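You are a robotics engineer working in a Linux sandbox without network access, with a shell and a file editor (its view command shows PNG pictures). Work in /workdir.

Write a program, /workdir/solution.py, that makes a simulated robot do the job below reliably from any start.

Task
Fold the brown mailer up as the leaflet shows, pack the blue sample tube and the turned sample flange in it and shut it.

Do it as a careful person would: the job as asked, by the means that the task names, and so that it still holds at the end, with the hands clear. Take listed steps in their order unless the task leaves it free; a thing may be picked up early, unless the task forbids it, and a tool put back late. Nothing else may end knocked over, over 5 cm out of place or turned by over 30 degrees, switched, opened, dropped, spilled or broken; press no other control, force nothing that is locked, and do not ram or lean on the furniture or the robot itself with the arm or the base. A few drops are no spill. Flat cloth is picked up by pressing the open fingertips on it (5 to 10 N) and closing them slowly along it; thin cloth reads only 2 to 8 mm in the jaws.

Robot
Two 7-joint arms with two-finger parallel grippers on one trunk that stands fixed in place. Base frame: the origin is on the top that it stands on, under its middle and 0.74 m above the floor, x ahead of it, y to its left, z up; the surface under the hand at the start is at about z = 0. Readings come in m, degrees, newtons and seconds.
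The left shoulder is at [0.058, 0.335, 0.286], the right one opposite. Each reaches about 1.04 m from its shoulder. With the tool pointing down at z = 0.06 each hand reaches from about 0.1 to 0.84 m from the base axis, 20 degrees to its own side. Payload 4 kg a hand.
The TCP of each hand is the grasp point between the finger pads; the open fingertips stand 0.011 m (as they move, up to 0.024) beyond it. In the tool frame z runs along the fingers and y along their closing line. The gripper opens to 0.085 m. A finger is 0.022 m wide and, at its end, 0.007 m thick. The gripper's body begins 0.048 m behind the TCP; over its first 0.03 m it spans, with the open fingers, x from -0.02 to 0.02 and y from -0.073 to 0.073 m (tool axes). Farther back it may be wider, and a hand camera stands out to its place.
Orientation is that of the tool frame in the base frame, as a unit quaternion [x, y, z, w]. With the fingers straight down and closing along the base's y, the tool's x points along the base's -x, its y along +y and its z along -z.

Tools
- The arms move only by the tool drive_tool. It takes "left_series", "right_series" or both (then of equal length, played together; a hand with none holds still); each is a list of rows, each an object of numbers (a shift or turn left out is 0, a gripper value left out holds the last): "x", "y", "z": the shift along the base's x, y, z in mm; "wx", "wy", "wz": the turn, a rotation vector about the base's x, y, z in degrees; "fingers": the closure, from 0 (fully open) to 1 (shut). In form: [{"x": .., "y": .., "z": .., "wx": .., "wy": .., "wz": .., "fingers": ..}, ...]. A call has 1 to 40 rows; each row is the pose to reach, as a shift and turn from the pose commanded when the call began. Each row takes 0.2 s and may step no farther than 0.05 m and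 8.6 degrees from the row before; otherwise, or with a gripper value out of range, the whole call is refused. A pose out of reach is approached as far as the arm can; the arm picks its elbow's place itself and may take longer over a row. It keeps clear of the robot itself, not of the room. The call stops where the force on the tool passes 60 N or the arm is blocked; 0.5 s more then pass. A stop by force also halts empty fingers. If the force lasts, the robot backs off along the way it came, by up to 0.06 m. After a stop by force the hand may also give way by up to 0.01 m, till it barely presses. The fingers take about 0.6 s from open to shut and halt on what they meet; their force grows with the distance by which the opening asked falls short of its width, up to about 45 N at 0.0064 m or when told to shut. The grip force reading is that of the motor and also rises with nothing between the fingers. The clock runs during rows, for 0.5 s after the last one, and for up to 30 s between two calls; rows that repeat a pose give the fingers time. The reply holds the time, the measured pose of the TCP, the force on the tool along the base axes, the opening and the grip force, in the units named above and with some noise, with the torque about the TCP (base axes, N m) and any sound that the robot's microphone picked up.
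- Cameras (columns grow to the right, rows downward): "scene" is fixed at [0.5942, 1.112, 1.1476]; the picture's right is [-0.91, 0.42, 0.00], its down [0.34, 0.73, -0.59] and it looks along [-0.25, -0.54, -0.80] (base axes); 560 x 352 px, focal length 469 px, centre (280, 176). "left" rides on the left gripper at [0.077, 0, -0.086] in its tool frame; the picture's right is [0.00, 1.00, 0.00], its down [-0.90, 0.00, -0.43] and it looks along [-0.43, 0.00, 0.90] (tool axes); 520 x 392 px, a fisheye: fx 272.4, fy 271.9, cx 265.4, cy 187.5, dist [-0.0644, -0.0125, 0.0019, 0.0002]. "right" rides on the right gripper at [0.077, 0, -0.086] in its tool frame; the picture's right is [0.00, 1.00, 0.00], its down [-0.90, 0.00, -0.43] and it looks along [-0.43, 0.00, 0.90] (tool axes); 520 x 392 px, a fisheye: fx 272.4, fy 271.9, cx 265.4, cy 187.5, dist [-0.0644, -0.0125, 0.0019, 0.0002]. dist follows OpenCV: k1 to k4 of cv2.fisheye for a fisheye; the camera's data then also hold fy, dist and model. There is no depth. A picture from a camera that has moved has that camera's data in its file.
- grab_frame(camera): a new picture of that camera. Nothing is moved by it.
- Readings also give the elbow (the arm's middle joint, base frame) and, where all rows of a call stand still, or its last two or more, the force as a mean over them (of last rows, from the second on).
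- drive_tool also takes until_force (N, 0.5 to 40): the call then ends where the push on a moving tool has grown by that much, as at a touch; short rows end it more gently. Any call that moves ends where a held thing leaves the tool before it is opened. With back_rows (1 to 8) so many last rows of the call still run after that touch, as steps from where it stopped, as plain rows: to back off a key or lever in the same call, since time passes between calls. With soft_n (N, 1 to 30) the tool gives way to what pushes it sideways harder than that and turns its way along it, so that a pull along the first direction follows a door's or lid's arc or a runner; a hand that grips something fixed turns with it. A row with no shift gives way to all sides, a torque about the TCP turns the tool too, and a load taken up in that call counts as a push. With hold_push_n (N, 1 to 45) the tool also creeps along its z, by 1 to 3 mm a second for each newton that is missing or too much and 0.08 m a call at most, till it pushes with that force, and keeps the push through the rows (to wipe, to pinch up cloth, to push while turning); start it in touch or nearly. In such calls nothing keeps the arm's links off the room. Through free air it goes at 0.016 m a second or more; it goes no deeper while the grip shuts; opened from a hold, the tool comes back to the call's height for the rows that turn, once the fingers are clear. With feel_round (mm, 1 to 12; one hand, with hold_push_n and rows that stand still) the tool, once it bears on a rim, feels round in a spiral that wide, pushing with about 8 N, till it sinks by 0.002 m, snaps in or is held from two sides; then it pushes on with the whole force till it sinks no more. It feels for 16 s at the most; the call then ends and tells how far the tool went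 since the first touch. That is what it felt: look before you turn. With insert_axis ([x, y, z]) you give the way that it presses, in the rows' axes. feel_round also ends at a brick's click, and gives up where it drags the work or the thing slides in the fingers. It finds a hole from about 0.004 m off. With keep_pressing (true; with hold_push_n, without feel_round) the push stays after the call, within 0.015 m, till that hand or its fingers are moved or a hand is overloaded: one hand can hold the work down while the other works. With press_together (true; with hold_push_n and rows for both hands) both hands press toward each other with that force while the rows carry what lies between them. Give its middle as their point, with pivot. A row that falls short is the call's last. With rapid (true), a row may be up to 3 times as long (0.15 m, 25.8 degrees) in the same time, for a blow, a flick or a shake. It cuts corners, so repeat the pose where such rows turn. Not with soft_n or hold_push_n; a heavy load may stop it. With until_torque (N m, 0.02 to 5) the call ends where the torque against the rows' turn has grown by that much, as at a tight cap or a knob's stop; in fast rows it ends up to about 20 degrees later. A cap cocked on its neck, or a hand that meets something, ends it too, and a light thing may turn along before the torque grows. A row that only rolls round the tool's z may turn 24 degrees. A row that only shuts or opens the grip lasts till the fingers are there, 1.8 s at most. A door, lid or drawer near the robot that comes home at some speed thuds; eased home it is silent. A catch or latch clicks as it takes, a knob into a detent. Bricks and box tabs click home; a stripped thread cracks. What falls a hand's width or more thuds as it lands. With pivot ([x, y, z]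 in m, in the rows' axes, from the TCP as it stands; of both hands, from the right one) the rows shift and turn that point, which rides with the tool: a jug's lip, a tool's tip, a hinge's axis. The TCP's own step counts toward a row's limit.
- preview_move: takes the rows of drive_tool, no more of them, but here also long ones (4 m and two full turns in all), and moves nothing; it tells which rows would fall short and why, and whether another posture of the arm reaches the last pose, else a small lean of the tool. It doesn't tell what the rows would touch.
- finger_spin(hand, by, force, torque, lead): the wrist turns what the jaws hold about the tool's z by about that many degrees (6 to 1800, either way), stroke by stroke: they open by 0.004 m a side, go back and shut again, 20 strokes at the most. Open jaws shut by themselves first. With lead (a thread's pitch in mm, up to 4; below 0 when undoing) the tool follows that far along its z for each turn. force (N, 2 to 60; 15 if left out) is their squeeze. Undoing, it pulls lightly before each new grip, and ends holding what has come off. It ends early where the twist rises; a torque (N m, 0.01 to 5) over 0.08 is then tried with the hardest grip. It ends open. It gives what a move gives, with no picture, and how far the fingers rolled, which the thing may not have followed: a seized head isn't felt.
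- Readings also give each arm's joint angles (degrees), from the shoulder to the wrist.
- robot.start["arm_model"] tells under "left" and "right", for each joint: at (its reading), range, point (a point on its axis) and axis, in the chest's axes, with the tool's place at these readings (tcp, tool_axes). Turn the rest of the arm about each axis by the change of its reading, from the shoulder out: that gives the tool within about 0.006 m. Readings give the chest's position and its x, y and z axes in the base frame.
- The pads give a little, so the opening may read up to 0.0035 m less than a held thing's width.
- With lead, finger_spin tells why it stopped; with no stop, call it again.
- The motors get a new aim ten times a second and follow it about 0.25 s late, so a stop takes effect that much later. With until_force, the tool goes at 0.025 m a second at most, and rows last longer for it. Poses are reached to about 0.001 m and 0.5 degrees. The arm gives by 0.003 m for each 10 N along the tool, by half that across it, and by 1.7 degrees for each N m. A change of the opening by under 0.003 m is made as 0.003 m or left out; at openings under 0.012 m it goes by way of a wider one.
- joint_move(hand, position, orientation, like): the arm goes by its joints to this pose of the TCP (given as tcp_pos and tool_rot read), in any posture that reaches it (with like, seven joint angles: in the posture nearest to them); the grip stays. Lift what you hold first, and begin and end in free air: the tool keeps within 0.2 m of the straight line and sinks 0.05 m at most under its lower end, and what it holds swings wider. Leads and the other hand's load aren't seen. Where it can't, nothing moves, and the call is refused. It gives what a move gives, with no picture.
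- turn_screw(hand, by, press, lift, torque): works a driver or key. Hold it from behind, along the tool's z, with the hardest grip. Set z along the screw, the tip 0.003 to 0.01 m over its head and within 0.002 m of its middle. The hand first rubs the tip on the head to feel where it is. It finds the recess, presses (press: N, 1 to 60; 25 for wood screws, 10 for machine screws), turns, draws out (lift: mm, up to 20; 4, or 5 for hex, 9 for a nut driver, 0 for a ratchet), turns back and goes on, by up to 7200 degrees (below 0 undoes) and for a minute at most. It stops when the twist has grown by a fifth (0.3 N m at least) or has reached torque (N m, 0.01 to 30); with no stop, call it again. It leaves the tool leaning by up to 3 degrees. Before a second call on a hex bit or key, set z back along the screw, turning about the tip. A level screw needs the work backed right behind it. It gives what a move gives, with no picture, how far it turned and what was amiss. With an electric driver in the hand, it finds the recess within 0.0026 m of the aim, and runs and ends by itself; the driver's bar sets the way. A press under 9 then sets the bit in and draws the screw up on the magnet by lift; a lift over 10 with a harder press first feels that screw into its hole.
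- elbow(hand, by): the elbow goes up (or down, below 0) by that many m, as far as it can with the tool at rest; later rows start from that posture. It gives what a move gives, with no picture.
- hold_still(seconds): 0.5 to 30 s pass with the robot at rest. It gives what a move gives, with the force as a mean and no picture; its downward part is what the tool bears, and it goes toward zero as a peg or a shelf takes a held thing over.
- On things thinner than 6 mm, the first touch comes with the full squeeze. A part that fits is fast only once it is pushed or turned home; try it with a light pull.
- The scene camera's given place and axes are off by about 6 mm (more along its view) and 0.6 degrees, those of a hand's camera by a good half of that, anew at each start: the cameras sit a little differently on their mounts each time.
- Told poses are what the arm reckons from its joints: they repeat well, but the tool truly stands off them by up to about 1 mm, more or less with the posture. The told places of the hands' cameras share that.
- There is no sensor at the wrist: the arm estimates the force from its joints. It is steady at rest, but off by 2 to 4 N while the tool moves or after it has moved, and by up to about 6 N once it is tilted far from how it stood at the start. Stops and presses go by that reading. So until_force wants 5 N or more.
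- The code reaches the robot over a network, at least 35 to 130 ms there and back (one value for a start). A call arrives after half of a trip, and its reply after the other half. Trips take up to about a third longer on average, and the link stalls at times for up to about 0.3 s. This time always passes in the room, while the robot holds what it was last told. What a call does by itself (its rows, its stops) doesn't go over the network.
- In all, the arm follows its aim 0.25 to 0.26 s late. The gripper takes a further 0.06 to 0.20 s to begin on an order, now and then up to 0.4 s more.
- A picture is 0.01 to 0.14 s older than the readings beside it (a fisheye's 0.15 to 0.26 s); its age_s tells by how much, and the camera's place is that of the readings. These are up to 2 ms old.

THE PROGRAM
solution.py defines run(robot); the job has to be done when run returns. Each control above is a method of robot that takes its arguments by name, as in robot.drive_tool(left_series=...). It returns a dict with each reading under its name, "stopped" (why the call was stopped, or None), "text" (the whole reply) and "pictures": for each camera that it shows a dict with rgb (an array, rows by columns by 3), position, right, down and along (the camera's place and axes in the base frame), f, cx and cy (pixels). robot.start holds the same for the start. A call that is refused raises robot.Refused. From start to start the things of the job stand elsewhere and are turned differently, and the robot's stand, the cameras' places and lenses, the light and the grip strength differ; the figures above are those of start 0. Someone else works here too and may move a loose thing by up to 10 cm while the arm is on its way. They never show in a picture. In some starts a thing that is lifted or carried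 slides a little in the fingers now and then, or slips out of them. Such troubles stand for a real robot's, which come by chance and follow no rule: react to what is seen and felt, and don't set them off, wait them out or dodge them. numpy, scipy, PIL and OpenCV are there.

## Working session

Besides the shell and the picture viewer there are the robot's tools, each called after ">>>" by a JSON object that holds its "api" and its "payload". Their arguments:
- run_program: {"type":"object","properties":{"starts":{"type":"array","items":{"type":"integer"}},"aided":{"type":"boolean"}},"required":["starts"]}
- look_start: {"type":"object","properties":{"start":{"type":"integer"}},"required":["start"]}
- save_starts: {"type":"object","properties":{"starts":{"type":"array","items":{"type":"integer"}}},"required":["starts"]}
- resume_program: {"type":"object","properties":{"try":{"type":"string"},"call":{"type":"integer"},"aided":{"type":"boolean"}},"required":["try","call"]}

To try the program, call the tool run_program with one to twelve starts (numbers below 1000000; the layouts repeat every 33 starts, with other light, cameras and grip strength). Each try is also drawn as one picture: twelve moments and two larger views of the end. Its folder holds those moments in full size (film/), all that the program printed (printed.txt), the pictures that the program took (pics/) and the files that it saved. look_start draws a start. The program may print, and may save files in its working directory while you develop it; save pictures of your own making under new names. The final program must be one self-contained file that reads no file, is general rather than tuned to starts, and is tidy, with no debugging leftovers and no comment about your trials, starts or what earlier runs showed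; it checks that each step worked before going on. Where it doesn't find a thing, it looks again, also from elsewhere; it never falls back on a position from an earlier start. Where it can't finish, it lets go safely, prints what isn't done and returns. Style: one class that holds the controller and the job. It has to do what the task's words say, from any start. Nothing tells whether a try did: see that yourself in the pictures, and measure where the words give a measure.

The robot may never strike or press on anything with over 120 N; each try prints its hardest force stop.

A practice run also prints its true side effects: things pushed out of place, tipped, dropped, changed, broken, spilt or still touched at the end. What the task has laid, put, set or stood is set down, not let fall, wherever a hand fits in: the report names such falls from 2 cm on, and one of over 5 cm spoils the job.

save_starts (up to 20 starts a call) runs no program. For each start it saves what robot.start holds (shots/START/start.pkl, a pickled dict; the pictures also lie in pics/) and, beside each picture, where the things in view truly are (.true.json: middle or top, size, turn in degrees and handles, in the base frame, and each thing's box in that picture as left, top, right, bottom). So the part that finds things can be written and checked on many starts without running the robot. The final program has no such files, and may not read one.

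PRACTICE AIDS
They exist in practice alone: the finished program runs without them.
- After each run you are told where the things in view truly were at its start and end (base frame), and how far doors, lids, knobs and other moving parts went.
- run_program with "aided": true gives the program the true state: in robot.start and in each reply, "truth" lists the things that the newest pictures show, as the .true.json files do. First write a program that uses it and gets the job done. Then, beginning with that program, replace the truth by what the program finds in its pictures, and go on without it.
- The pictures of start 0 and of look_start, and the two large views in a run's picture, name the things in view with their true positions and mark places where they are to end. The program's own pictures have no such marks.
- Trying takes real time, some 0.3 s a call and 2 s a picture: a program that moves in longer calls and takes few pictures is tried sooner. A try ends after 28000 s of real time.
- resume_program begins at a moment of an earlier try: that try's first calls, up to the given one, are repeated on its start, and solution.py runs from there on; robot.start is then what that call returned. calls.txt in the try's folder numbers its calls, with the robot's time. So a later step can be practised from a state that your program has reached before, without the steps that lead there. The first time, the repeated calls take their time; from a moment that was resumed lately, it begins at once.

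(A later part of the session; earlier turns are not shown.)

```bash
cd /workdir; cat src/c_fold.py src/d_do.py
```

```text
    # ---- The folds

    @staticmethod
    def against(point, normal, rot, length=0.0):
        """Where the shut fingertips stand when they just touch a plane through a point from the normal's side."""
        depth = 11 * abs(normal @ rot[:, 0]) + 8 * abs(normal @ rot[:, 1]) + length * max(normal @ rot[:, 2], 0)
        return point + normal * depth

    @staticmethod
    def beside(point, outward, rot):
        """Where the shut fingertips stand when their end touches a point from a side."""
        return point + rot[:, :2] @ ([11, 8] * np.clip(4 * np.asarray(outward) @ rot[:, :2], -1, 1))

    def over_bend(self, sign, x, rot):
        """Keys that push the front (-1) or back (+1) wall over by its outer face, and let it come back."""
        keys = []
        for angle, then in ((90, None), (115, None), (135, None), (158 + 2 * sign, "dwell"), (110, None)):
            cos, sin = heading(angle)
            along, normal = np.array([0, sign * cos, sin]), np.array([0, sign * sin, -cos])
            touch = np.array([x, sign * 59, CARD / 2]) + 48 * along + CARD / 2 * normal
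            keys.append(Key(self.beside(touch, (0, sign, 0), rot), rot, 0, 10, then))
        return keys

    def rub(self, outward, camera, give, way):
        """Keys that set the shut fingertips down outside an edge and then lead their inner side along
        a way of (point, lean, pace)."""
        outward = np.array([*outward, 0.0])
        rots = [attitude(camera, lean * outward[:2]) for _, lean, _ in way]
        keys = [Key(self.beside(np.array(point, float), outward, rot), rot, 0, pace)
                for (point, _, pace), rot in zip(way, rots)]
        down = keys[0]._replace(tip=keys[0].tip + 20 * outward, pace=10, then="touch")
        return [withdrawn(down, 30), down, keys[0]._replace(then="feel", give=give * outward)] + keys[1:]

    def raise_flap(self, x, crease, edge, camera, angle):
        """Keys that get a fingertip under a flap that reaches from one y to another and stands at an angle."""
        sign, length = np.sign(edge), abs(edge - crease)
        if angle > 20:
            rot = attitude(camera, (0, 15 * sign))
            return [Key((x, edge + sign * y, z), rot, 0, 10) for y, z in ((35, 70), (22, 8), (-20, 12))]
        return self.rub((0, sign), camera, 10, [
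            ((x, crease + sign * (length * heading(angle)[0] - press), length * heading(angle)[1]), lean, 4) for
            angle, lean, press in ((0, 0, 10), (10, 0, 10), (20, 0, 10), (30, 4, 9), (40, 10, 8), (48, 15, 6))])

    def front_fold(self, shape):
        """Rub the front wall's edge up with a fingertip, then bend the wall past upright till it sets."""
        strokes = []
        for camera in ((0, -1), (1, 0), (-1, 0), (0, 1)):
            for x in (30, -30):
                keys = self.raise_flap(x, -59, -121.5, camera, shape["front"])
                rot = keys[-1].rot
                strokes.append(keys + self.over_bend(-1, x, rot) + [Key((x, -100, 50), rot), Key((x, -110, 90), rot)])
        return Fold("front wall", strokes, [shape] + [{**shape, "front": a} for a in (50, 90, 120, 145)]
                    + [{**shape, "front": 88, "front ear+": -20, "front ear-": -20}],
                    self.holds([(0, 15), (-25, 15), (25, 15), (0, 35)], 44), 36, {"front": 68}, (0, -8))

    def handle_fold(self, shape):
        """Lift the tuck flap a little, as a handle for the back wall, while the other hand holds the lid down."""
        strokes = []
        for camera in ((0, 1), (1, 0), (-1, 0), (0, -1)):
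            keys = self.raise_flap(0, 236.4, 292.5, camera, shape["tuck"])
            rot = keys[-1].rot
            touch = self.on_card({"tuck": 64}, "tuck", 0, 280)[0]
            keys.append(Key(self.beside(touch, (0, 1, 0), rot), rot, 0, 4, "dwell"))
            strokes.append(keys + [Key((0, 305, 36), rot, 0, 10), Key((0, 315, 70), rot)])
        holds = [hold._replace(tip=np.add(hold.tip, (0, 176, 0))) for hold in self.holds([(0, -10), (0, 10)], 44)]
        return Fold("handle", strokes, [shape] + [{**shape, "tuck": angle} for angle in (64, 32)], holds, 36,
                    {"tuck": 16}, (0, 8))

    def back_fold(self, shape):
        """Pinch the tuck flap and pull lid and back wall up by it, taut, so that the wall's crease is
        the one that gives. Then bend the wall past upright from behind till it sets."""
        strokes, slope = [], shape["back"] + shape["lid"] + shape["tuck"]
        hinge = np.array([0, 59, CARD / 2])
        root = self.on_card(shape, "tuck", 0, 236.4)[0]
        start = np.degrees(np.arctan2(*(root - hinge)[:0:-1]))
        for camera in (1, -1):
            rot = attitude((camera, 0), (0, np.clip(90 - slope, -10, 28)))
            grip = Key(root - 32 * rot[:, 2], rot, 30, 8, "grip")
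            wide = grip._replace(tip=grip.tip - camera * np.clip(50 - slope, 0, 24) / 2 * rot[:, 1], gap=76, then=None)
            keys = [withdrawn(wide, 50), wide, grip]
            for angle, pull, lean in ((10, -1, 28), (20, -1, 28), (30, 0, 28), (45, 0, 28), (60, 0, 28), (75, -1, 28),
                                      (92, -1, 22), (110, -2, 14)):
                rot = attitude((camera, 0), (0, lean))
                if angle > min(start, 100):
                    keys.append(Key(hinge + (177.4 + pull) * np.r_[0, heading(angle)] - 32 * rot[:, 2], rot, 0, 10))
            keys[-1] = keys[-1]._replace(then="dwell")
            keys.append(keys[-1]._replace(gap=40, then=None))
            keys.append(withdrawn(keys[-1], 45))
            rot = attitude((0, 1), (0, 30))
            keys += [Key((0, y, z), rot, 0, pace) for y, z, pace in (
                (175, 252, 25), (265, 195, 25), (265, 110, 25), (205, 25, 20), (140, 20, 12), (100, 31, 10), (86, 40, 10))]
            strokes.append(keys + self.over_bend(1, 0, rot) + [Key((0, 110, 50), rot), Key((0, 170, 60), rot)])
        return Fold("back wall", strokes, [shape] + [
            {**shape, "back": back, "lid": lid, "tuck": tuck, "back ear+": ear, "back ear-": ear}
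            for back, lid, tuck, ear in ((0, 0, 60, 0), (45, 0, 17, 0), (105, 0, -30, -10), (82, -23, 5, -18))],
                    [Key((x, -25, CARD), attitude((0, -1), (lean, -18)), 44) for lean in (0, 20, -20) for x in (0, 35, -35)],
                    28, {"back": 68})

    def ear_fold(self, shape, side, sign):
        """Swing an ear of the front (-1) or back (+1) wall round, past square, till it sets."""
        wall = "back" if sign > 0 else "front"
        name = f"{wall} ear{'+' if side > 0 else '-'}"
        cos, sin = heading(shape[wall] if sign > 0 else 88)
        along, inward = np.array([0, sign * cos, sin]), np.array([0, -sign * sin, cos])
        outward = np.array([side, 0.0, 0.0])
        root = np.array([side * 100, sign * 59, CARD / 2])

        def key(angle, radius=40, off=0.0, pace=8):
            late = np.clip((angle - 20) / 70, 0, 1)
            rot = attitude((side, 0), (side * (34 - 20 * late), -10) if sign > 0 else (side * 10, 12 * late - 12))
            cos, sin = heading(angle)
            normal = sin * outward - cos * inward
            touch = (root + (20 + 8 * late) * along + radius * (cos * outward + sin * inward)
                     + (CARD / 2 + off) * normal)
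            return Key(self.against(touch, normal, rot, 22), rot, 0, pace)

        start = min(shape[name], 0) - 10
        keys = [key(start, 85, 12, 20), key(start, 51, 15, 20)]
        keys.insert(0, keys[0]._replace(tip=keys[0].tip + 50 * UP))
        keys += [key(10, 52), key(35, 49), key(60, 44), key(90), key(120), key(146)._replace(then="dwell"),
                 key(110), key(66, 42)]
        keys.append(keys[-1]._replace(tip=keys[-1].tip + 60 * UP + 15 * outward, pace=20))
        return Fold(name, [keys], [{**shape, name: a} for a in (shape[name], 90, 140, 80)],
                    self.holds([(-side * 35, -5), (-side * 55, -5)], 45) if sign > 0 else
                    self.wall_grips((-side * 30, -side * 55)), 10 + 10 * sign, {name: 62})

    @staticmethod
    def straddle(side, inner, outer, pace=4, then=None):
        """The key that puts the ends of the two pads at two places (x, z) across a side wall."""
        (x, z), (across, rise) = np.add(inner, outer) / 2, np.subtract(outer, inner)
        lean = np.degrees(np.arctan2(-rise, across))
        return Key((side * x, -2, z), attitude((0, -1), (side * lean, 0)), np.hypot(across, rise), pace, then)

    def side_fold(self, shape, side, holds):
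        """Rub a side wall's edge up, pinch it and raise the wall till it sets."""
        mark = "+" if side > 0 else "-"

        def bent(outer, top, inner):
            return {**shape, "outer" + mark: outer, "top" + mark: top, "inner" + mark: inner}

        def pinch(stage, gap=0, then=None):
            touch, normal = self.on_card(stage, "inner" + mark, side * 205, -2)
            lean = np.degrees(np.arctan2(-normal[2], side * normal[0]))
            return Key(touch - CARD / 2 * normal, attitude((0, -1), (side * lean, 0)), gap, 10, then)

        height = self.on_card(shape, "inner" + mark, side * 233, -2)[0][2]
        keys = self.rub((side, 0), (0, -1), 5, [((side * x, -2, z), lean, pace) for x, z, lean, pace in (
            (230, 0, 0, 4), (229, 12, 0, 5), (224, 30, 4, 6), (213, 46, 10, 6), (203, 52, 10, 6), (225, 75, 20, 15))])
        grip = pinch(bent(0, 10, 42) if height < 45 else shape, 58, "grip")
        keys = keys * int(height < 18) + ([grip._replace(tip=grip.tip + [side * 32, 0, rise], pace=20, then=None)
                                        for rise in (45, 0)] if height < 45 else [withdrawn(grip, 50)])
        keys += [grip] + [pinch(bent(20, 10, 32)), pinch(bent(45, 10, 24))] * int(height < 70)
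        keys += [pinch(bent(80, 7, 10), 0, "dwell"), pinch(bent(60, 10, 20)), pinch(bent(50, 10, 20), 30)]
        keys.append(withdrawn(keys[-1], 45))
        return Fold("side wall" + mark, [keys], [shape] + [bent(*angles) for angles in (
            (45, 10, 24), (90, 20, 20), (45, 12, 14))], holds, 26, {"outer" + mark: 30}, (4 * side, 0))

    def lock_fold(self, shape, side, holds=None):
        """Press the strip on top of a side wall flat till it sets, roll the inner wall over the ears,
        pinch its foot to the outer wall and press its tabs home."""
        mark = "+" if side > 0 else "-"
        keys = []
        for x, z, lean, pace, then in (
                (235, 125, 25, 25, None), (230, 32, 30, 25, None), (176, 34, 30, 15, None), (158, 57, 28, 8, None),
                (136, 72, 22, 8, None), (111, 78, 14, 6, None), (104, 74, 8, 3, None), (96, 72, 4, 3, None),
                (84, 70, 0, 3, None), (82, 62, 0, 3, None), (84, 58, 0, 3, "dwell"), (88, 74, 0, 4, None),
                (120, 92, 10, 10, None), (175, 100, 20, 15, None)) * int(shape["top" + mark] + shape["inner" + mark] < 65):
            rot = attitude((0, -1), (side * lean, 0))
            keys.append(Key(self.beside(np.array([side * x, -2, z]), (side, 0, 0), rot), rot, 0, pace, then))
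        keys += [self.straddle(side, *key) for key in (
            ((175, 135), (222, 112), 20), ((170, 84), (217, 60), 20), ((115, 86), (162, 58), 10), ((87, 82), (136, 54), 8),
            ((68, 74), (118, 46), 6), ((60, 62), (109, 42), 5), ((63, 50), (108, 38)), ((68, 38), (108, 32)),
            ((73, 24), (108, 22)), ((79, 16), (107, 16)), ((87, 18), (106, 18), 3),
            ((96.5, 22), (103.5, 22), 2), ((96.5, 3), (103.5, 3), 2),
            ((60, 12), (140, 12), 20), ((60, 90), (140, 90), 20), ((100, 85), (100, 85), 20),
            ((100, 70), (100, 70), 8), ((100, 54), (100, 54), 3), ((100, 70), (100, 70), 5),
            ((100, 120), (100, 120), 25))]
        shapes = [shape, *({**shape, "outer" + mark: outer, "top" + mark: top, "inner" + mark: inner}
                           for outer, top, inner in ((90, 20, 20), (90, 75, 20), (50, 40, 55))), {**shape, **LOCKED[side]}]
        return Fold("inner wall" + mark, [keys], shapes, holds or self.ear_grips(shape, -side), 0,
                    {"outer" + mark: 82}, tabs=2)

    @staticmethod
    def ear_grips(shape, side):
        """Ways to pinch a back ear, tip the back wall till the ear meets the floor and ease it back to just
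        short of upright, where neither wall nor ears are in the way of the side wall's top."""
        def key(back, lean, camera, gap):
            cos, sin = heading(back)
            return Key(np.array([side * 102, 59 + 22 * cos - 29 * sin, 22 * sin + 29 * cos + CARD / 2]),
                       attitude((0, camera), (0, lean + 82 - back)), gap, 15, "grip")
        return [key(shape["back"], lean, camera, 40)._replace(
            give=[withdrawn(key(back, lean, camera, 0), -8)._replace(pace=3) for back in (95, 88)])
            for camera in (-1, 1) for lean in (0, -12, 12, -25)]

    @staticmethod
    def wall_grips(places, press=5):
        """Ways to pinch the standing front wall, upright ones first, and press it down by some mm."""
        grips = [Key((x, -60, 34), attitude((camera, 0), (lean, -2)), 44, 15, "grip")
                 for lean in (0, 15, -15, 28, -28) for x in places for camera in (1, -1)]
        return [key._replace(give=[Key(key.tip - press * UP, key.rot, 0, 4)]) if press else key for key in grips]

    @staticmethod
    def on_card(shape, name, x, y):
        """Where a point on the underside of the flat blank is in a shape, and the normal there."""
        rot, shift = panel_frames(shape)[name]
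        return rot @ [x, y, 0] + shift, -rot[:, 2]

    def wing_fold(self, shape, side):
        """Swing a wing of the lid round from behind, past square, while the other hand pinches the lid."""
        name = "wing" + ("+" if side > 0 else "-")
        keys = []
        for angle, lean, off, pace, then in (
                (0, (34, 24), 16, 15, None), (0, (34, 24), 0, 8, None), (25, (34, 18), 0, 8, None),
                (55, (34, 12), 0, 8, None), (85, (30, 6), 0, 8, None), (115, (26, 0), 0, 8, None),
                (148, (22, 0), 0, 8, "dwell"), (115, (26, 0), 0, 10, None), (75, (30, 6), 12, 12, None)):
            rot = attitude((side, 0), (side * lean[0], lean[1]))
            touch, normal = self.on_card({**shape, name: angle}, name, side * 130, 185)
            keys.append(Key(self.beside(touch + off * normal, normal, rot), rot, 0, pace, then))
        keys = [withdrawn(keys[0], 60)] + keys + [withdrawn(keys[-1], 60)]
        grips = []
        for x in (0, -30):
            touch, normal = self.on_card(shape, "lid", side * x, 226)
            grips += [Key(touch - CARD / 2 * normal, attitude((camera, 0), (lean, self.slope(normal))), 70, 15, "grip")
                      for lean in (0, -side * 12) for camera in (-side, side)]
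        return Fold(name, [keys], [{**shape, name: angle} for angle in (0, 60, 148, 86)], grips, 0, {name: 72})

    @staticmethod
    def slope(normal):
        """How far a panel with some normal leans back."""
        return -np.degrees(np.arctan2(normal[2], normal[1]))

    def tuck_fold(self, shape):
        """Pinch the tuck flap and bend it forward while the lid goes back, till both creases set."""
        strokes = []
        shapes = [{**shape, "lid": lid, "tuck": tuck} for lid, tuck in (
            (shape["lid"], shape["tuck"]), (-36, 40), (-48, 62), (-58, 84), (-66, 104), (-52, 80), (-38, 58))]
        for x, camera in ((0, 1), (0, -1), (45, 1), (-45, -1)):
            keys = []
            for stage, then in zip(shapes, ("grip", None, None, None, "dwell", None, None)):
                touch, normal = self.on_card(stage, "tuck", x, 266)
                rot = attitude((camera, 0), (0, self.slope(normal)))
                keys.append(Key(touch - CARD / 2 * normal, rot, 60 * (then == "grip"), 10, then))
            keys.append(keys[-1]._replace(gap=40, pace=15))
            strokes.append([withdrawn(keys[0], 60)] + keys + [withdrawn(keys[-1], 60)])
        return Fold("tuck flap", strokes, shapes, self.wall_grips((65, -65)), 0, {"tuck": 42})

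    def lid_fold(self, shape):
        """Swing the lid over with one finger, turn the tuck flap in with the other and press the lid home."""
        strokes = []
        way = ((shape["lid"], 32, 12), (shape["lid"], 32, 0), (-15, 32, 0), (5, 32, 0), (25, 28, 0), (42, 18, 0), (55, 6, 0))
        for camera in (1, -1):
            def key(rear, front, pace=8, then=None):
                """The key that puts the ends of the two pads at two places."""
                _, across, drop = rear - front
                return Key((rear + front) / 2, attitude((camera, 0), (0, -np.degrees(np.arctan2(drop, across)))),
                           np.hypot(across, drop), pace, then)

            def on_lid(lid, off=0):
                touch, normal = self.on_card({**shape, "lid": lid}, "lid", 0, 208)
                return touch + off * normal

            def ahead(rear, lean, gap):
                return rear + gap * np.array([0, -heading(lean)[0], heading(lean)[1]])

            keys = [key(on_lid(lid, off), ahead(on_lid(lid, off), lean, 82), 10) for lid, lean, off in way]
            keys += [key(on_lid(lid), self.on_card({**shape, "lid": lid, "tuck": tuck}, "tuck", 0, 236.4 + radius)[0], 5)
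                     for lid, tuck, radius in ((56, 62, 36), (56, 88, 34), (57, 112, 32), (63, 112, 31), (70, 107, 28))]
            keys += [key(on_lid(lid), ahead(on_lid(lid), lean, gap), pace, then) for lid, lean, gap, pace, then in (
                (72, -15, 62, 8, None), (82, -5, 62, 5, None), (94, -5, 62, 3, "dwell"), (80, -5, 62, 3, None))]
            strokes.append([withdrawn(keys[0], 70)] + keys + [withdrawn(keys[-1], 70)])
        holds = [Key((side * 103, -8, 66 - 11 * heading(lean)[1]), attitude((side * camera, 0), (side * lean, 0)), 50)
                 for lean in (20, 30) for camera in (1, -1) for side in (1, -1)]
        shapes = [{**shape, "lid": lid, "tuck": tuck} for lid, tuck in ((shape["lid"], 58), (0, 58), (30, 58), (56, 58))]
        return Fold("lid", strokes, shapes + [FOLDED], holds, 20, {"lid": 84, "tuck": 80})

    @staticmethod
    def holds(places, gap):
        """Ways to press both fingertips on the mailer's floor, upright ones first."""
        return [Key((x, y, CARD), attitude(heading(camera), lean * heading(camera)), gap)
                for lean in (0, 15, -15, 28, -28) for x, y in places for camera in range(0, 360, 30)
                if abs(y) + (gap / 2 + 7) * abs(heading(camera)[0]) + 11 * abs(heading(camera)[1]) < 52]
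    # ---- Doing a fold

    def approach(self, hand, keys, poses=None, pose=None):
        """Bring a hand to the first of some keys, with the other hand out of the way of them all."""
        poses = self.pose[None] if poses is None else poses
        arms = [self.reach(hand, *tool_pose(poses, key), key.gap)[2:] for key in keys]
        swept = np.vstack([balls for balls, _ in arms]).reshape(-1, 3), np.tile(arms[0][1], len(keys) * len(poses))
        if self.holder is None and ball_gap(*swept, *self.present_balls(OTHER[hand])) < 0.04:
            self.park(OTHER[hand], swept)
        self.travel(hand, *tool_pose(self.pose if pose is None else pose, keys[0]), keys[0].gap)

    def take_hold(self, hand, key, *force):
        """Press the fingertips on the card or, for a key that says so, pinch it between them."""
        if key.then == "grip":
            self.approach(hand, [withdrawn(key, 65), key])
            self.glance(hand)
            if not self.move(hand, *tool_pose(self.pose, key), until_force=GUARD):
                raise Failed(f"the {hand} hand lands on something")
            self.stroke(hand, [key, *(key.give or ())])
        else:
            self.approach(hand, [raised(key, 70), key])
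            self.glance(hand)
            self.bear_on(hand, key, *force)
        self.holder = hand

    def bear_on(self, hand, key, force, brace=(0, 0)):
        """Lower a hand onto the card till it presses with about a force, and with some more sideways."""
        touch = tool_pose(self.pose, raised(key, 0))[0]
        self.move(hand, touch + 0.008 * UP)
        wanted = self.force(hand) + spin(self.pose[2]) @ [-brace[0], -brace[1], force]
        shift, depth, pressed = np.zeros(3), force * 0.00025, 0.0
        for _ in range(5):
            if not self.move(hand, touch + shift - depth * UP, pace=0.005) or self.measured(hand)[0][2] < touch[2] - 0.008:
                raise Failed(f"the {hand} hand finds nothing to press on")
            missing = wanted - self.force(hand)
            pressed = force - missing[2]
            deeper = np.clip(depth * force / max(pressed, 1.0), depth / 2, min(depth + 0.008, 0.02)) - depth
            if abs(deeper) < 0.001 + 0.08 * depth and np.linalg.norm(missing[:2]) < 3:
                break
            shift, depth = shift - 0.0005 * missing * [1, 1, 0], depth + deeper
        if pressed < 0.5 * force:
            raise Failed(f"the {hand} hand does not press")

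    def let_go(self, key):
        hand, self.holder = self.holder, None
        if key.then == "grip":
            key = (key.give or [key])[-1]._replace(gap=key.gap, pace=15, then=None)
            self.stroke(hand, [key, withdrawn(key, 65)])
        else:
            self.stroke(hand, [raised(key, 10)._replace(pace=10), raised(key, 80)._replace(pace=40)])

    def stroke(self, hand, keys):
        """Lead a hand through keys. After a touch, heights count from the table as it was felt."""
        lift = 0.0
        for key in keys:
            position, rot = tool_pose(self.pose, key)
            if not self.move(hand, position + (lift - 0.002 * (key.then == "touch")) * UP, rot, key.gap, key.pace / 1000):
                raise Failed(f"the {hand} hand was stopped in a fold")
            if key.then == "touch":
                lift = self.measured(hand)[0][2] - position[2] - 0.0003
            elif key.then == "feel":
                self.feel_edge(hand, key, lift)
            elif key.then == "dwell":
                self.call("hold_still", seconds=7)
            elif key.then == "grip":
                self.move(hand, tool_pose(self.pose, key._replace(gap=0))[0], gap=0, pace=0.005)
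                if not 0.7 < self.opening(hand) < 13:
                    raise Failed(f"the card is not between the fingers of the {hand} hand")

    def feel_edge(self, hand, key, lift):
        """Correct the mailer's pose till the arm gives as much as a key against an edge asks for."""
        outward = spin(self.pose[2]) @ unit(key.give)
        for _ in range(5):
            missing = np.linalg.norm(key.give) / 1000 - (self.measured(hand)[0] - self.aim[hand][0]) @ outward
            if -0.0012 < missing < 0.0002 * np.linalg.norm(key.give):
                return
            self.pose = self.pose - missing * outward
            self.move(hand, tool_pose(self.pose, key)[0] + lift * UP, pace=0.004)
        raise Failed(f"the {hand} hand does not find the edge of the card")

    def perform(self, fold, worker, keys, hold):
        self.take_hold(OTHER[worker], hold, fold.force, fold.brace)
        self.approach(worker, keys)
        self.glance(worker)
        self.other_shapes = fold.shapes[1:]
        self.stroke(worker, keys[1:])
        locked = self.clicks >= fold.tabs
        self.shape, self.other_shapes = fold.shapes[-1 if locked else -2], [] if fold.tabs and locked else fold.shapes
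        self.let_go(hold)

    def attempt(self, action, *arguments):
        """Do something that may be tried again; if it fails, let go and draw the hands clear."""
        try:
            action(*arguments)
            return True
        except Failed as trouble:
            print(f"Trouble: {trouble}.")
            self.back_off()
            return False

    def back_off(self):
        """Open what the fingers pinch and draw the hands back out of the work, the holding one last."""
        hands, self.holder = sorted(HANDS, key=lambda hand: hand == self.holder), None
        for hand in hands:
            position, rot = self.aim[hand] = self.measured(hand)
            if position[2] < 0.26:
                if self.opening(hand) - self.gap[hand] > (4 if self.gap[hand] else 0.7):
                    self.move(hand, gap=min(self.opening(hand) + 25, OPEN))
                self.move(hand, position - np.clip(0.17 - position[2], 0.06, 0.12) * rot[:, 2], pace=0.015)
```

```bash
cd /workdir; cat src/e_plan.py
```

```text
    # ---- Where to do a fold

    def usable_holds(self, fold):
        """For each stroke of a fold: the holds that keep clear of it and of the card, with their slack.

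        A hand that has to press hard does so best upright.
        """
        if id(fold) not in self.hold_lists:
            cloud = np.vstack([card_points(shape, 8) for shape in fold.shapes] + [UP[None]])
            card = cKDTree(cloud[cloud[:, 2] > 0.012])
            radii = hand_balls(0)[1]
            holders = np.array([key_balls(raised(hold, 0))[0] for hold in fold.holds])
            room = np.min([card.query(holders + height * UP)[0] - radii for height in (0, 0.03, 0.07)], 0) + 0.008
            room = room[:, 9 * (fold.holds[0].tip[2] > 2 * CARD):].min(-1)
            room = np.minimum(room, [0.02 - 0.0009 * fold.force * np.hypot(*hold.rot[:2, 2]) for hold in fold.holds])
            lists = []
            for keys in fold.strokes:
                gaps = np.min([ball_gap(key_balls(key)[0], radii, holders, radii) for key in keys], 0) - 0.008
                lists.append([(hold, clear + 0.01) for hold, clear in zip(fold.holds, np.minimum(room, gaps)) if clear > 0.002])
            self.hold_lists[id(fold)] = (fold, lists)
        return self.hold_lists[id(fold)][1]

    def card_slack(self, poses, shapes):
        """Clearance of the mailer in some shapes, at many poses. Flat card passes under the trunk."""
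        cloud = np.vstack([card_points(shape, 30, filled=False) for shape in shapes])
        cloud = cloud[np.unique(np.round(cloud / 0.025), axis=0, return_index=True)[1]]
        floor = np.array([[x, y, 0] for x in (-0.1, 0.1) for y in (-0.06, 0.06)])
        slack = self.table_margin(placed(poses, floor)).min(-1) - 0.01
        for part in np.array_split(np.flatnonzero(slack > -0.03), 1 + len(poses) // 3000):
            points = placed(poses[part], cloud)
            slack[part] = np.minimum(slack[part], self.room_distance(points).min(-1))
            if (cloud[:, 2] > 0.004).any():
                slack[part] = np.minimum(slack[part], self.trunk_distance(points[:, cloud[:, 2] > 0.004]).min(-1))
        return slack

    @staticmethod
    def footprint(shapes, keys=()):
        """A search tree of the places, in the mailer's frame, where card or fingers come near the table."""
        cloud = np.vstack([card_points(shape, 15) for shape in shapes] + [key_balls(key)[0] for key in keys])
        return cKDTree(cloud[cloud[:, 2] < 0.045, :2])

    def item_slack(self, poses, footprint, items=None):
        """Clearance of a footprint from the things to pack, at many poses of the mailer."""
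        slack = np.ones(len(poses))
        for name, pose in (self.items if items is None else items).items():
            half, radius = ITEM_SIZES[name]
            for point in placed(pose, np.outer([-half, 0, half], [1, 0, 0])):
                offset = np.einsum("ni,nij->nj", point - poses * [1, 1, 0], spin(poses[:, 2]))
                slack = np.minimum(slack, footprint.query(offset[:, :2])[0] - radius - 0.01)
        return slack

    def fold_slack(self, fold, poses, enough=0.03):
        """For each pose of the mailer: the best slack for a fold and the (hand, keys, hold) that give it."""
        base = self.card_slack(poses, fold.shapes)
        best, choice = np.zeros(len(poses)), np.full(len(poses), None)
        for keys, holds in zip(fold.strokes, self.usable_holds(fold)):
            for worker in HANDS:
                live = np.flatnonzero(np.minimum(base, enough) > best + 0.002)
                slack, roll, trail = base[live], None, []
                for index, key in enumerate(keys):
                    if not len(live):
                        break
                    position, rot = tool_pose(poses[live], key)
                    angles, room, balls, radii = self.reach(worker, position, rot, key.gap)
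                    if key.then == "touch":
                        room = np.minimum(room, self.table_margin(position) - 0.015)
                    if roll is not None:
                        room[np.abs(angles[:, 5] - roll) > np.pi] = -1
                    if index % 3 == 1 or key.then:
                        trail.append(balls[:, 8:].astype(np.float32))
                    keep = np.minimum(slack, room) > best[live]
                    live, slack, roll = live[keep], np.minimum(slack, room)[keep], angles[keep, 5]
                    trail = [part[keep] for part in trail]
                for hold, clear in holds:
                    todo = np.flatnonzero(np.minimum(np.minimum(slack, clear), enough) > best[live] + 0.002)
                    if not len(todo):
                        continue
                    room = np.minimum(slack[todo], clear)
                    for key in (withdrawn(hold, 65) if hold.then == "grip" else raised(hold, 70), hold):
                        position, rot = tool_pose(poses[live[todo]], key)
                        _, more, balls, radii = self.reach(OTHER[worker], position, rot, key.gap)
                        stretch = np.linalg.norm((position - self.shoulder[OTHER[worker]])[:, :2], axis=1)
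                        more = np.minimum(more, 0.3 * (0.98 - 0.005 * fold.force - stretch))  # a long arm is soft
                        keep = np.minimum(room, more) > best[live[todo]]
                        todo, room, balls = todo[keep], np.minimum(room, more)[keep], balls[keep].astype(np.float32)
                    for part in trail:
                        room = np.minimum(room, ball_gap(part[todo], radii[8:], balls[:, 8:], radii[8:]) - 0.008)
                    for index, value in zip(live[todo], room):
                        if value > best[index]:
                            best[index], choice[index] = value, (worker, keys, hold)
        return best, choice

    def handle_slack(self, hand, key, poses):
        return np.minimum(*(self.reach(hand, *tool_pose(poses, k), k.gap)[1] for k in (key, withdrawn(key, 65))))

    def cell(self, poses):
        """Indices of the grid poses nearest to some poses."""
        where = np.round(local(self.table, poses * [1, 1, 0])[..., :2] / GRID_STEP).astype(int)
        turn_index = np.round(poses[..., 2] / (2 * np.pi) * GRID[2]).astype(int)
        return np.ravel_multi_index((where[..., 0] + GRID[0] // 2, where[..., 1] + GRID[1] // 2, turn_index),
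                                    GRID, mode=("clip", "clip", "wrap"))

    def chart(self, folds):
        """For a grid of mailer poses, find how much slack each fold has and where the mailer can be led."""
        cells = np.indices(GRID).reshape(3, -1).T
        self.grid = placed(self.table, (cells - np.array(GRID) // 2) * [GRID_STEP, GRID_STEP, 0])
        self.grid[:, 2] = cells[:, 2] * 2 * np.pi / GRID[2]
        edges = []
        for step in ((1, 0, 0), (0, 1, 0), (1, 1, 0), (1, -1, 0), (0, 0, 1)):
            target = np.ravel_multi_index((cells + step).T, GRID, mode=("clip", "clip", "wrap"))
            edges.append((np.arange(len(cells)), target, np.full(len(cells), 0.5 * np.linalg.norm(step))))
        self.edges = [np.concatenate(part) for part in zip(*edges)]
        held = np.zeros(len(self.grid), bool)
        near = self.card_slack(self.grid, [FOLDED]) > 0
        for key in self.wall_grips((40, -40), 0)[::3]:
            for hand in HANDS:
                todo = np.flatnonzero(near & ~held)
                held[todo] = self.handle_slack(hand, key, self.grid[todo]) > 0.005
        near &= np.max([np.linalg.norm(self.grid[:, :2] - shoulder[:2], axis=1)
                        for shoulder in self.shoulder.values()], axis=0) < 0.95
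        self.stages, self.push_ways = [], self.pushes()
        for fold in folds:
            slack, free = np.zeros(len(self.grid)), np.zeros(len(self.grid))
            slack[near] = self.fold_slack(fold, self.grid[near])[0]
            movable = held if self.stages else np.ones(len(self.grid), bool)
            free[movable] = self.card_slack(self.grid[movable], fold.shapes[:1])
            self.stages.append(Stage(slack, free, self.footprint(fold.shapes, fold.strokes[0]),
                                     self.footprint(fold.shapes[:1])))

    @staticmethod
    def risk(slack):
        """The cost, in seconds, of working with little slack."""
        return np.where(slack > 0.003, 80 * np.clip(1 - slack / 0.028, 0, 1) ** 2, np.inf)

    def plan(self, first):
        """For each fold from the first on: the cost of the rest if it is done at a grid pose, the cost if
        the mailer may be moved before, and the next grid pose on that way."""
        count, rest, policies = len(self.grid), 0.0, []
        for stage in self.stages[:first - 1 if first else None:-1]:
            here = rest + self.risk(stage.slack)
            live = np.flatnonzero(np.isfinite(here))
            here[live] += np.where(self.item_slack(self.grid[live], stage.busy) < 0.02, self.item_cost, 0)
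            toll = np.where(stage.free > 0.008, np.where(stage.free > 0.025, 1.0, 4.0), np.inf)
            toll += 15 * (stage is self.stages[0])  # the flat blank has no handle and can only be pushed
            live = np.flatnonzero(np.isfinite(toll))
            toll[live] += np.where(self.item_slack(self.grid[live], stage.covered) < 0.012, self.item_cost / 10, 0)
            start, end, weight = self.edges
            weight = np.r_[weight * (toll[start] + toll[end]) / 2, here + 1]
            start, end = np.r_[start, np.full(count, count)], np.r_[end, np.arange(count)]
            usable = np.isfinite(weight) & (start != end)
            graph = sparse.csr_matrix((weight[usable], (start[usable], end[usable])), (count + 1, count + 1))
            moved, onward = dijkstra(graph, False, count, return_predecessors=True)
            policies.insert(0, Policy(here, moved[:count] + REGRIP, onward[:count]))
            rest = np.minimum(here, moved[:count] + REGRIP)
        return policies

    def lead_way(self, stage, policy, shape, start):
        """Mailer poses, close together, that lead from a pose to where a fold is best done."""
        nearby = np.unique(self.cell(start + np.mgrid[-2:3, -2:3, -2:3].reshape(3, -1).T * [0.025, 0.025, 0.15]))
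        offsets = self.grid[nearby] - start
        offsets[:, 2] = 0.25 * wrap(offsets[:, 2])
        cost = policy.moved[nearby] + 150 * np.linalg.norm(offsets, axis=1)
        if not np.isfinite(cost.min()):
            raise Failed("there is no way to lead the mailer to where the next fold can be done")
        cells = [nearby[cost.argmin()]]
        while policy.onward[cells[-1]] < len(self.grid):
            cells.append(policy.onward[cells[-1]])
        corners = np.vstack([start, self.grid[cells]])

        def slack(poses):
            return np.minimum(self.card_slack(poses, [shape]), self.item_slack(poses, stage.covered))

        room, way, index = slack(corners), [start[None]], 0
        while index < len(corners) - 1:
            for goal in range(len(corners) - 1, index, -1):
                poses = between(way[-1][-1], corners[goal])
                if goal == index + 1 or (np.isfinite(policy.moved[self.cell(poses[3:])]).all() and
                                         slack(poses).min() >= min(room[index:goal + 1].min(), 0.02) - 0.002):
                    break
            way.append(poses[1:])
            index = goal
        return np.vstack(way)

    # ---- Moving the mailer

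    def lead(self, way):
        """Slide the mailer along a way by its front wall, changing grips where needed."""
        while len(way) > 1:
            options = []
            for order, key in enumerate(self.wall_grips((40, -40), 0)):
                for hand in HANDS:
                    roll = self.joints(hand, *tool_pose(way, key))[0][:, 5]
                    slack = self.handle_slack(hand, key, way)
                    good = np.cumprod((slack > 0) & (np.abs(np.diff(roll, prepend=roll[0])) < 1)).sum()
                    if good > 1:
                        options.append((good + 100 * min(slack[:good].min(), 0.02) - 0.02 * order, good, hand, key))
            if not options:
                raise Failed("no hand can lead the mailer on")
            _, good, hand, key = max(options, key=lambda option: option[0])
            self.approach(hand, [withdrawn(key, 65), key], way[:good])
            self.take_hold(hand, key)
            goals = tool_pose(way[np.r_[2:good:2, good - 1]], key._replace(gap=0))
            if not self.drive({hand: [(position, rot, 0, 0.03) for position, rot in zip(*goals)]}):
                raise Failed("the mailer is stuck")
            self.pose, way = way[good - 1], way[good - 1:]
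            self.let_go(key)

    @staticmethod
    def pushes():
        """Ways to move the flat blank, as (keys, direction, steps of the blank, steps of the hand).

        Pushed square at an edge, it slides in the way that costs the least friction work. Rubbed on
        top, it follows the fingertips half way, since they grip it no better than the table does.
        """
        edges = [((x, -121.5), 90, 76, (-20, 0, 20) if x == 0 else (0,)) for x in (-50, 0, 50)]
        edges.append(((0, 293), -90, 76, (-20, 0, 20)))
        for side in (1, -1):
            inward = 90 + 90 * side
            edges += [((side * 235, 0), inward, 52, (-15, 15)), ((side * 145, 190), inward, 22, (0,)),
                      ((side * 154.5, -84), inward, 20, (0,)), ((side * 204, -54), 90 + 2.3 * side, 40, (0,)),
                      ((side * 204, 54), -90 - 2.3 * side, 40, (0,)), ((side * 154.5, 84), inward, 20, (0,)),
                      ((side * 86.5, 258), inward, 8, (0,)), ((side * 122, 218.8), -90 - 19.6 * side, 22, (0,)),
                      ((side * 142, -110.2), 90 + 29.8 * side, 8, (0,))]
        support, pushes = card_points({}, 15)[:, :2], []
        for point, inward, gap, offsets in edges:
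            normal, along = heading(inward), heading(inward + 90)
            keys = [Key((*(point - 11 * normal), 0), attitude(camera * normal), gap) for camera in (1, -1)]
            for offset in offsets:
                contact = (point + offset * along) / 1000
                swing = (support - contact) @ [[0, 1], [-1, 0]]
                drift, rate = optimize.fmin(
                    lambda twist: np.linalg.norm(normal + twist[0] * along + twist[1] * swing, axis=1).sum(),
                    (0.1, 0.5), disp=False)
                step = 0.02 * np.r_[normal + drift * along - rate * contact @ [[0, 1], [-1, 0]], rate]
                step[:2] = spin(step[2] / 2)[:2, :2] @ step[:2]
                steps = [np.zeros(3)]
                for _ in range(11):
                    steps.append(composed(steps[-1], step))
                pushes.append((keys, normal, np.array(steps), np.array(steps)))
        for middle, length in (((0, 0), 6), ((0, 190), 6), ((150, 0), 4), ((-150, 0), 4)):
            for direction in range(0, 360, 45):
                steps = np.outer(0.018 * np.arange(length), [*heading(direction), 0])
                keys = [Key((*(middle - 500 * steps[-1, :2]), CARD), attitude(heading(camera), lean * heading(camera)))
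                        for lean in (0, 20) for camera in range(0, 360, 90)]
                pushes.append((keys, None, steps, 2 * steps))
        return pushes

    def possible_pushes(self, starts):
        """Every push that a hand can make from some poses, as (start's index, cost, whether a thing to
        pack is in its way, push)."""
        found = {}
        for number, (keys, inward, steps, hand_steps) in enumerate(self.push_ways):
            ways, tracks = composed(starts[:, None], steps), composed(starts[:, None], hand_steps)
            card = self.card_slack(ways.reshape(-1, 3), [{}]).reshape(len(starts), -1)
            items = self.item_slack(ways.reshape(-1, 3), self.stages[0].covered).reshape(len(starts), -1)
            for key, hand in ((key, hand) for key in keys for hand in HANDS):
                position, rot = tool_pose(tracks, key)
                if self.joints(hand, position[:, 0], rot[:, 0])[1].max() < 0.015:
                    continue
                angles, slack, balls, radii = self.reach(hand, position, rot, key.gap)
                slack = np.minimum(slack, self.table_margin(position) - 0.04)
                slack[:, 0] -= 0.012
                good = ((slack > 0.003) & (card >= np.minimum(card[:, :1] - 0.001, 0.025))
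                        & (np.abs(angles[..., 5] - angles[:, :1, 5]) < 2.5))
                blocked = np.maximum.accumulate((items < np.minimum(items[:, :1] - 0.001, 0.025))
                                                | ((self.item_distance(balls) - radii).min(-1) < 0.025), axis=1)
                cost = REGRIP + np.arange(len(steps)) + 300 * np.maximum(0.025 - np.minimum.accumulate(slack, axis=1), 0)
                for row, step in np.argwhere(np.cumprod(good, axis=1)[:, 1:]) + [0, 1]:
                    if cost[row, step] < found.get((number, row, step), (0, np.inf))[1]:
                        found[number, row, step] = (row, cost[row, step], blocked[row, step], Push(
                            hand, key, inward, ways[row, :step + 1], tracks[row, :step + 1]))
        return list(found.values())

    def push_plan(self, fold, policy):
        """A good series of pushes toward a pose for the first fold that leaves room for error."""
        waiting, seen, best = [(0.0, 0.0, False, self.pose, [])], set(), (np.inf, [])
        for rounds in range(30):
            beam = []
            waiting.sort(key=lambda state: -state[0])
            while waiting and len(beam) < 24:
                state = waiting.pop()
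                place = tuple(np.round(state[3] / [0.025, 0.025, 0.15]))
                if place not in seen and state[0] + 0.4 * state[1] + 10 < best[0]:
                    seen.add(place)
                    beam.append(state)
            if not beam or (best[1] and rounds > len(best[1]) + 1):
                break
            moves = self.possible_pushes(np.array([state[3] for state in beam]))
            states = [(beam[row][1] + cost + self.item_cost * (blocked and not beam[row][2]), blocked or beam[row][2],
                       push.way[-1], beam[row][4] + [push]) for row, cost, blocked, push in moves]
            if not states:
                continue
            costs, ends = np.array([state[0] for state in states]), np.array([state[2] for state in states])
            error = np.array([0.014 + 0.0012 * len(move[3].way) for move in moves])[:, None, None]
            around = self.cell(ends[:, None] + np.r_[np.zeros((1, 3)), np.eye(3), -np.eye(3)] * error * [1, 1, 4])
            moved = policy.moved[around[:, 0]]
            done = costs + np.minimum(policy.here[around], moved[:, None] + 120).mean(1)
            tried = np.argsort(done)[:40]
            done = done[tried] + self.risk(self.fold_slack(fold, ends[tried])[0]) / 2
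            if done.min() < best[0]:
                best = (done.min(), states[tried[done.argmin()]][3])
            waiting += [(0.6 * state[0] + rest, *state) for state, rest in zip(states, moved) if np.isfinite(rest)]
        return best[1]

    def push(self, hand, key, inward, way, track):
        """Move the flat blank along a way, with the fingertips on the table at its edge or on top of it."""
        start = key if inward is None else key._replace(tip=key.tip - np.r_[14 * inward, 0])
        self.approach(hand, [raised(start, 50), key], track)
        self.glance(hand)
        if inward is None:
            self.bear_on(hand, key, 14)
        else:
            self.stroke(hand, [start._replace(pace=10, then="touch")])
        height = self.aim[hand][0][2] + 0.0005 * (inward is not None)
        goals = [(np.r_[position[:2], height], rot, key.gap, 0.02) for position, rot in zip(*tool_pose(track, key))]
        if not self.drive({hand: goals}):
            raise Failed("the blank is stuck")
        self.pose = track[-1]
        self.stroke(hand, [raised(start, 3), raised(start, 60)._replace(pace=40)])
        self.pose = way[-1]

    def sweeps(self, index, policies, pose):
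        """Where the mailer will probably be if a fold is done at a pose, as (poses, footprint) for all that follows."""
        swept = [(pose[None], self.stages[index].busy)]
        for stage, policy in zip(self.stages[index + 1:], policies[1:]):
            cells = [self.cell(pose)]
            if policy.moved[cells[0]] < policy.here[cells[0]]:
                while policy.onward[cells[-1]] < len(self.grid):
                    cells.append(policy.onward[cells[-1]])
                swept.append((self.grid[cells], stage.covered))
                pose = self.grid[cells[-1]]
            swept.append((pose[None], stage.busy))
        return swept

    def ready(self, fold, stage, policies, patience):
        """The (hand, keys, hold) for a fold if the mailer is best left where it is for it."""
        (slack,), (choice,) = self.fold_slack(fold, self.pose[None])
        cell = self.cell(self.pose)
        rest = min(policies[1].here[cell], policies[1].moved[cell], 1e4) if policies[1:] else 0.0
        if self.item_slack(self.pose[None], stage.busy)[0] < 0.008:
            rest += self.item_cost
        return choice if self.risk(slack) + rest < policies[0].moved[cell] + patience else None

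    def bring(self, index, fold):
        """Move the mailer till a fold can be done; returns the working hand, its keys and the hold."""
        stage, flat, pushes, self.item_cost = self.stages[index], index == 0, [], ITEM_COST
        if not flat:
            live = stage.slack > 0
            stage.slack[live] = np.maximum(self.fold_slack(fold, self.grid[live])[0], 1e-6)
        for attempt in range(28):
            policies = self.plan(index)
            choice = self.ready(fold, stage, policies, (8 if flat else 20) * attempt + 30 * flat)
            if choice:
                swept = [(self.pose[None], stage.busy)]
            elif flat:
                pushes = self.push_plan(fold, policies[0])
                if not pushes:
                    break
                swept = [(push.way, self.footprint([{}], [push.key])) for push in pushes]
            else:
                swept = [(self.lead_way(stage, policies[0], fold.shapes[0], self.pose), stage.covered)]
            blocking = [name for name in self.items if self.blocks(name, *swept[0])]
            if blocking:
                if not self.attempt(self.put_aside, blocking[0], swept + self.sweeps(index, policies, swept[-1][0][-1])):
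                    self.item_cost *= 2
            elif choice:
                return choice
            else:
                self.attempt(*((self.push, *pushes[0]) if flat else (self.lead, swept[0][0])))
                self.locate()
        raise Failed(f"the mailer cannot be brought to where its {fold.name} can be folded")

    def blocks(self, name, poses, footprint):
        """Whether a thing to pack lies in the way of a footprint that goes through some poses."""
        slack = self.item_slack(poses, footprint, {name: self.items[name]})
        return slack.min() < 0.008 and (len(slack) == 1 or slack.min() < slack[0] - 0.001)
```

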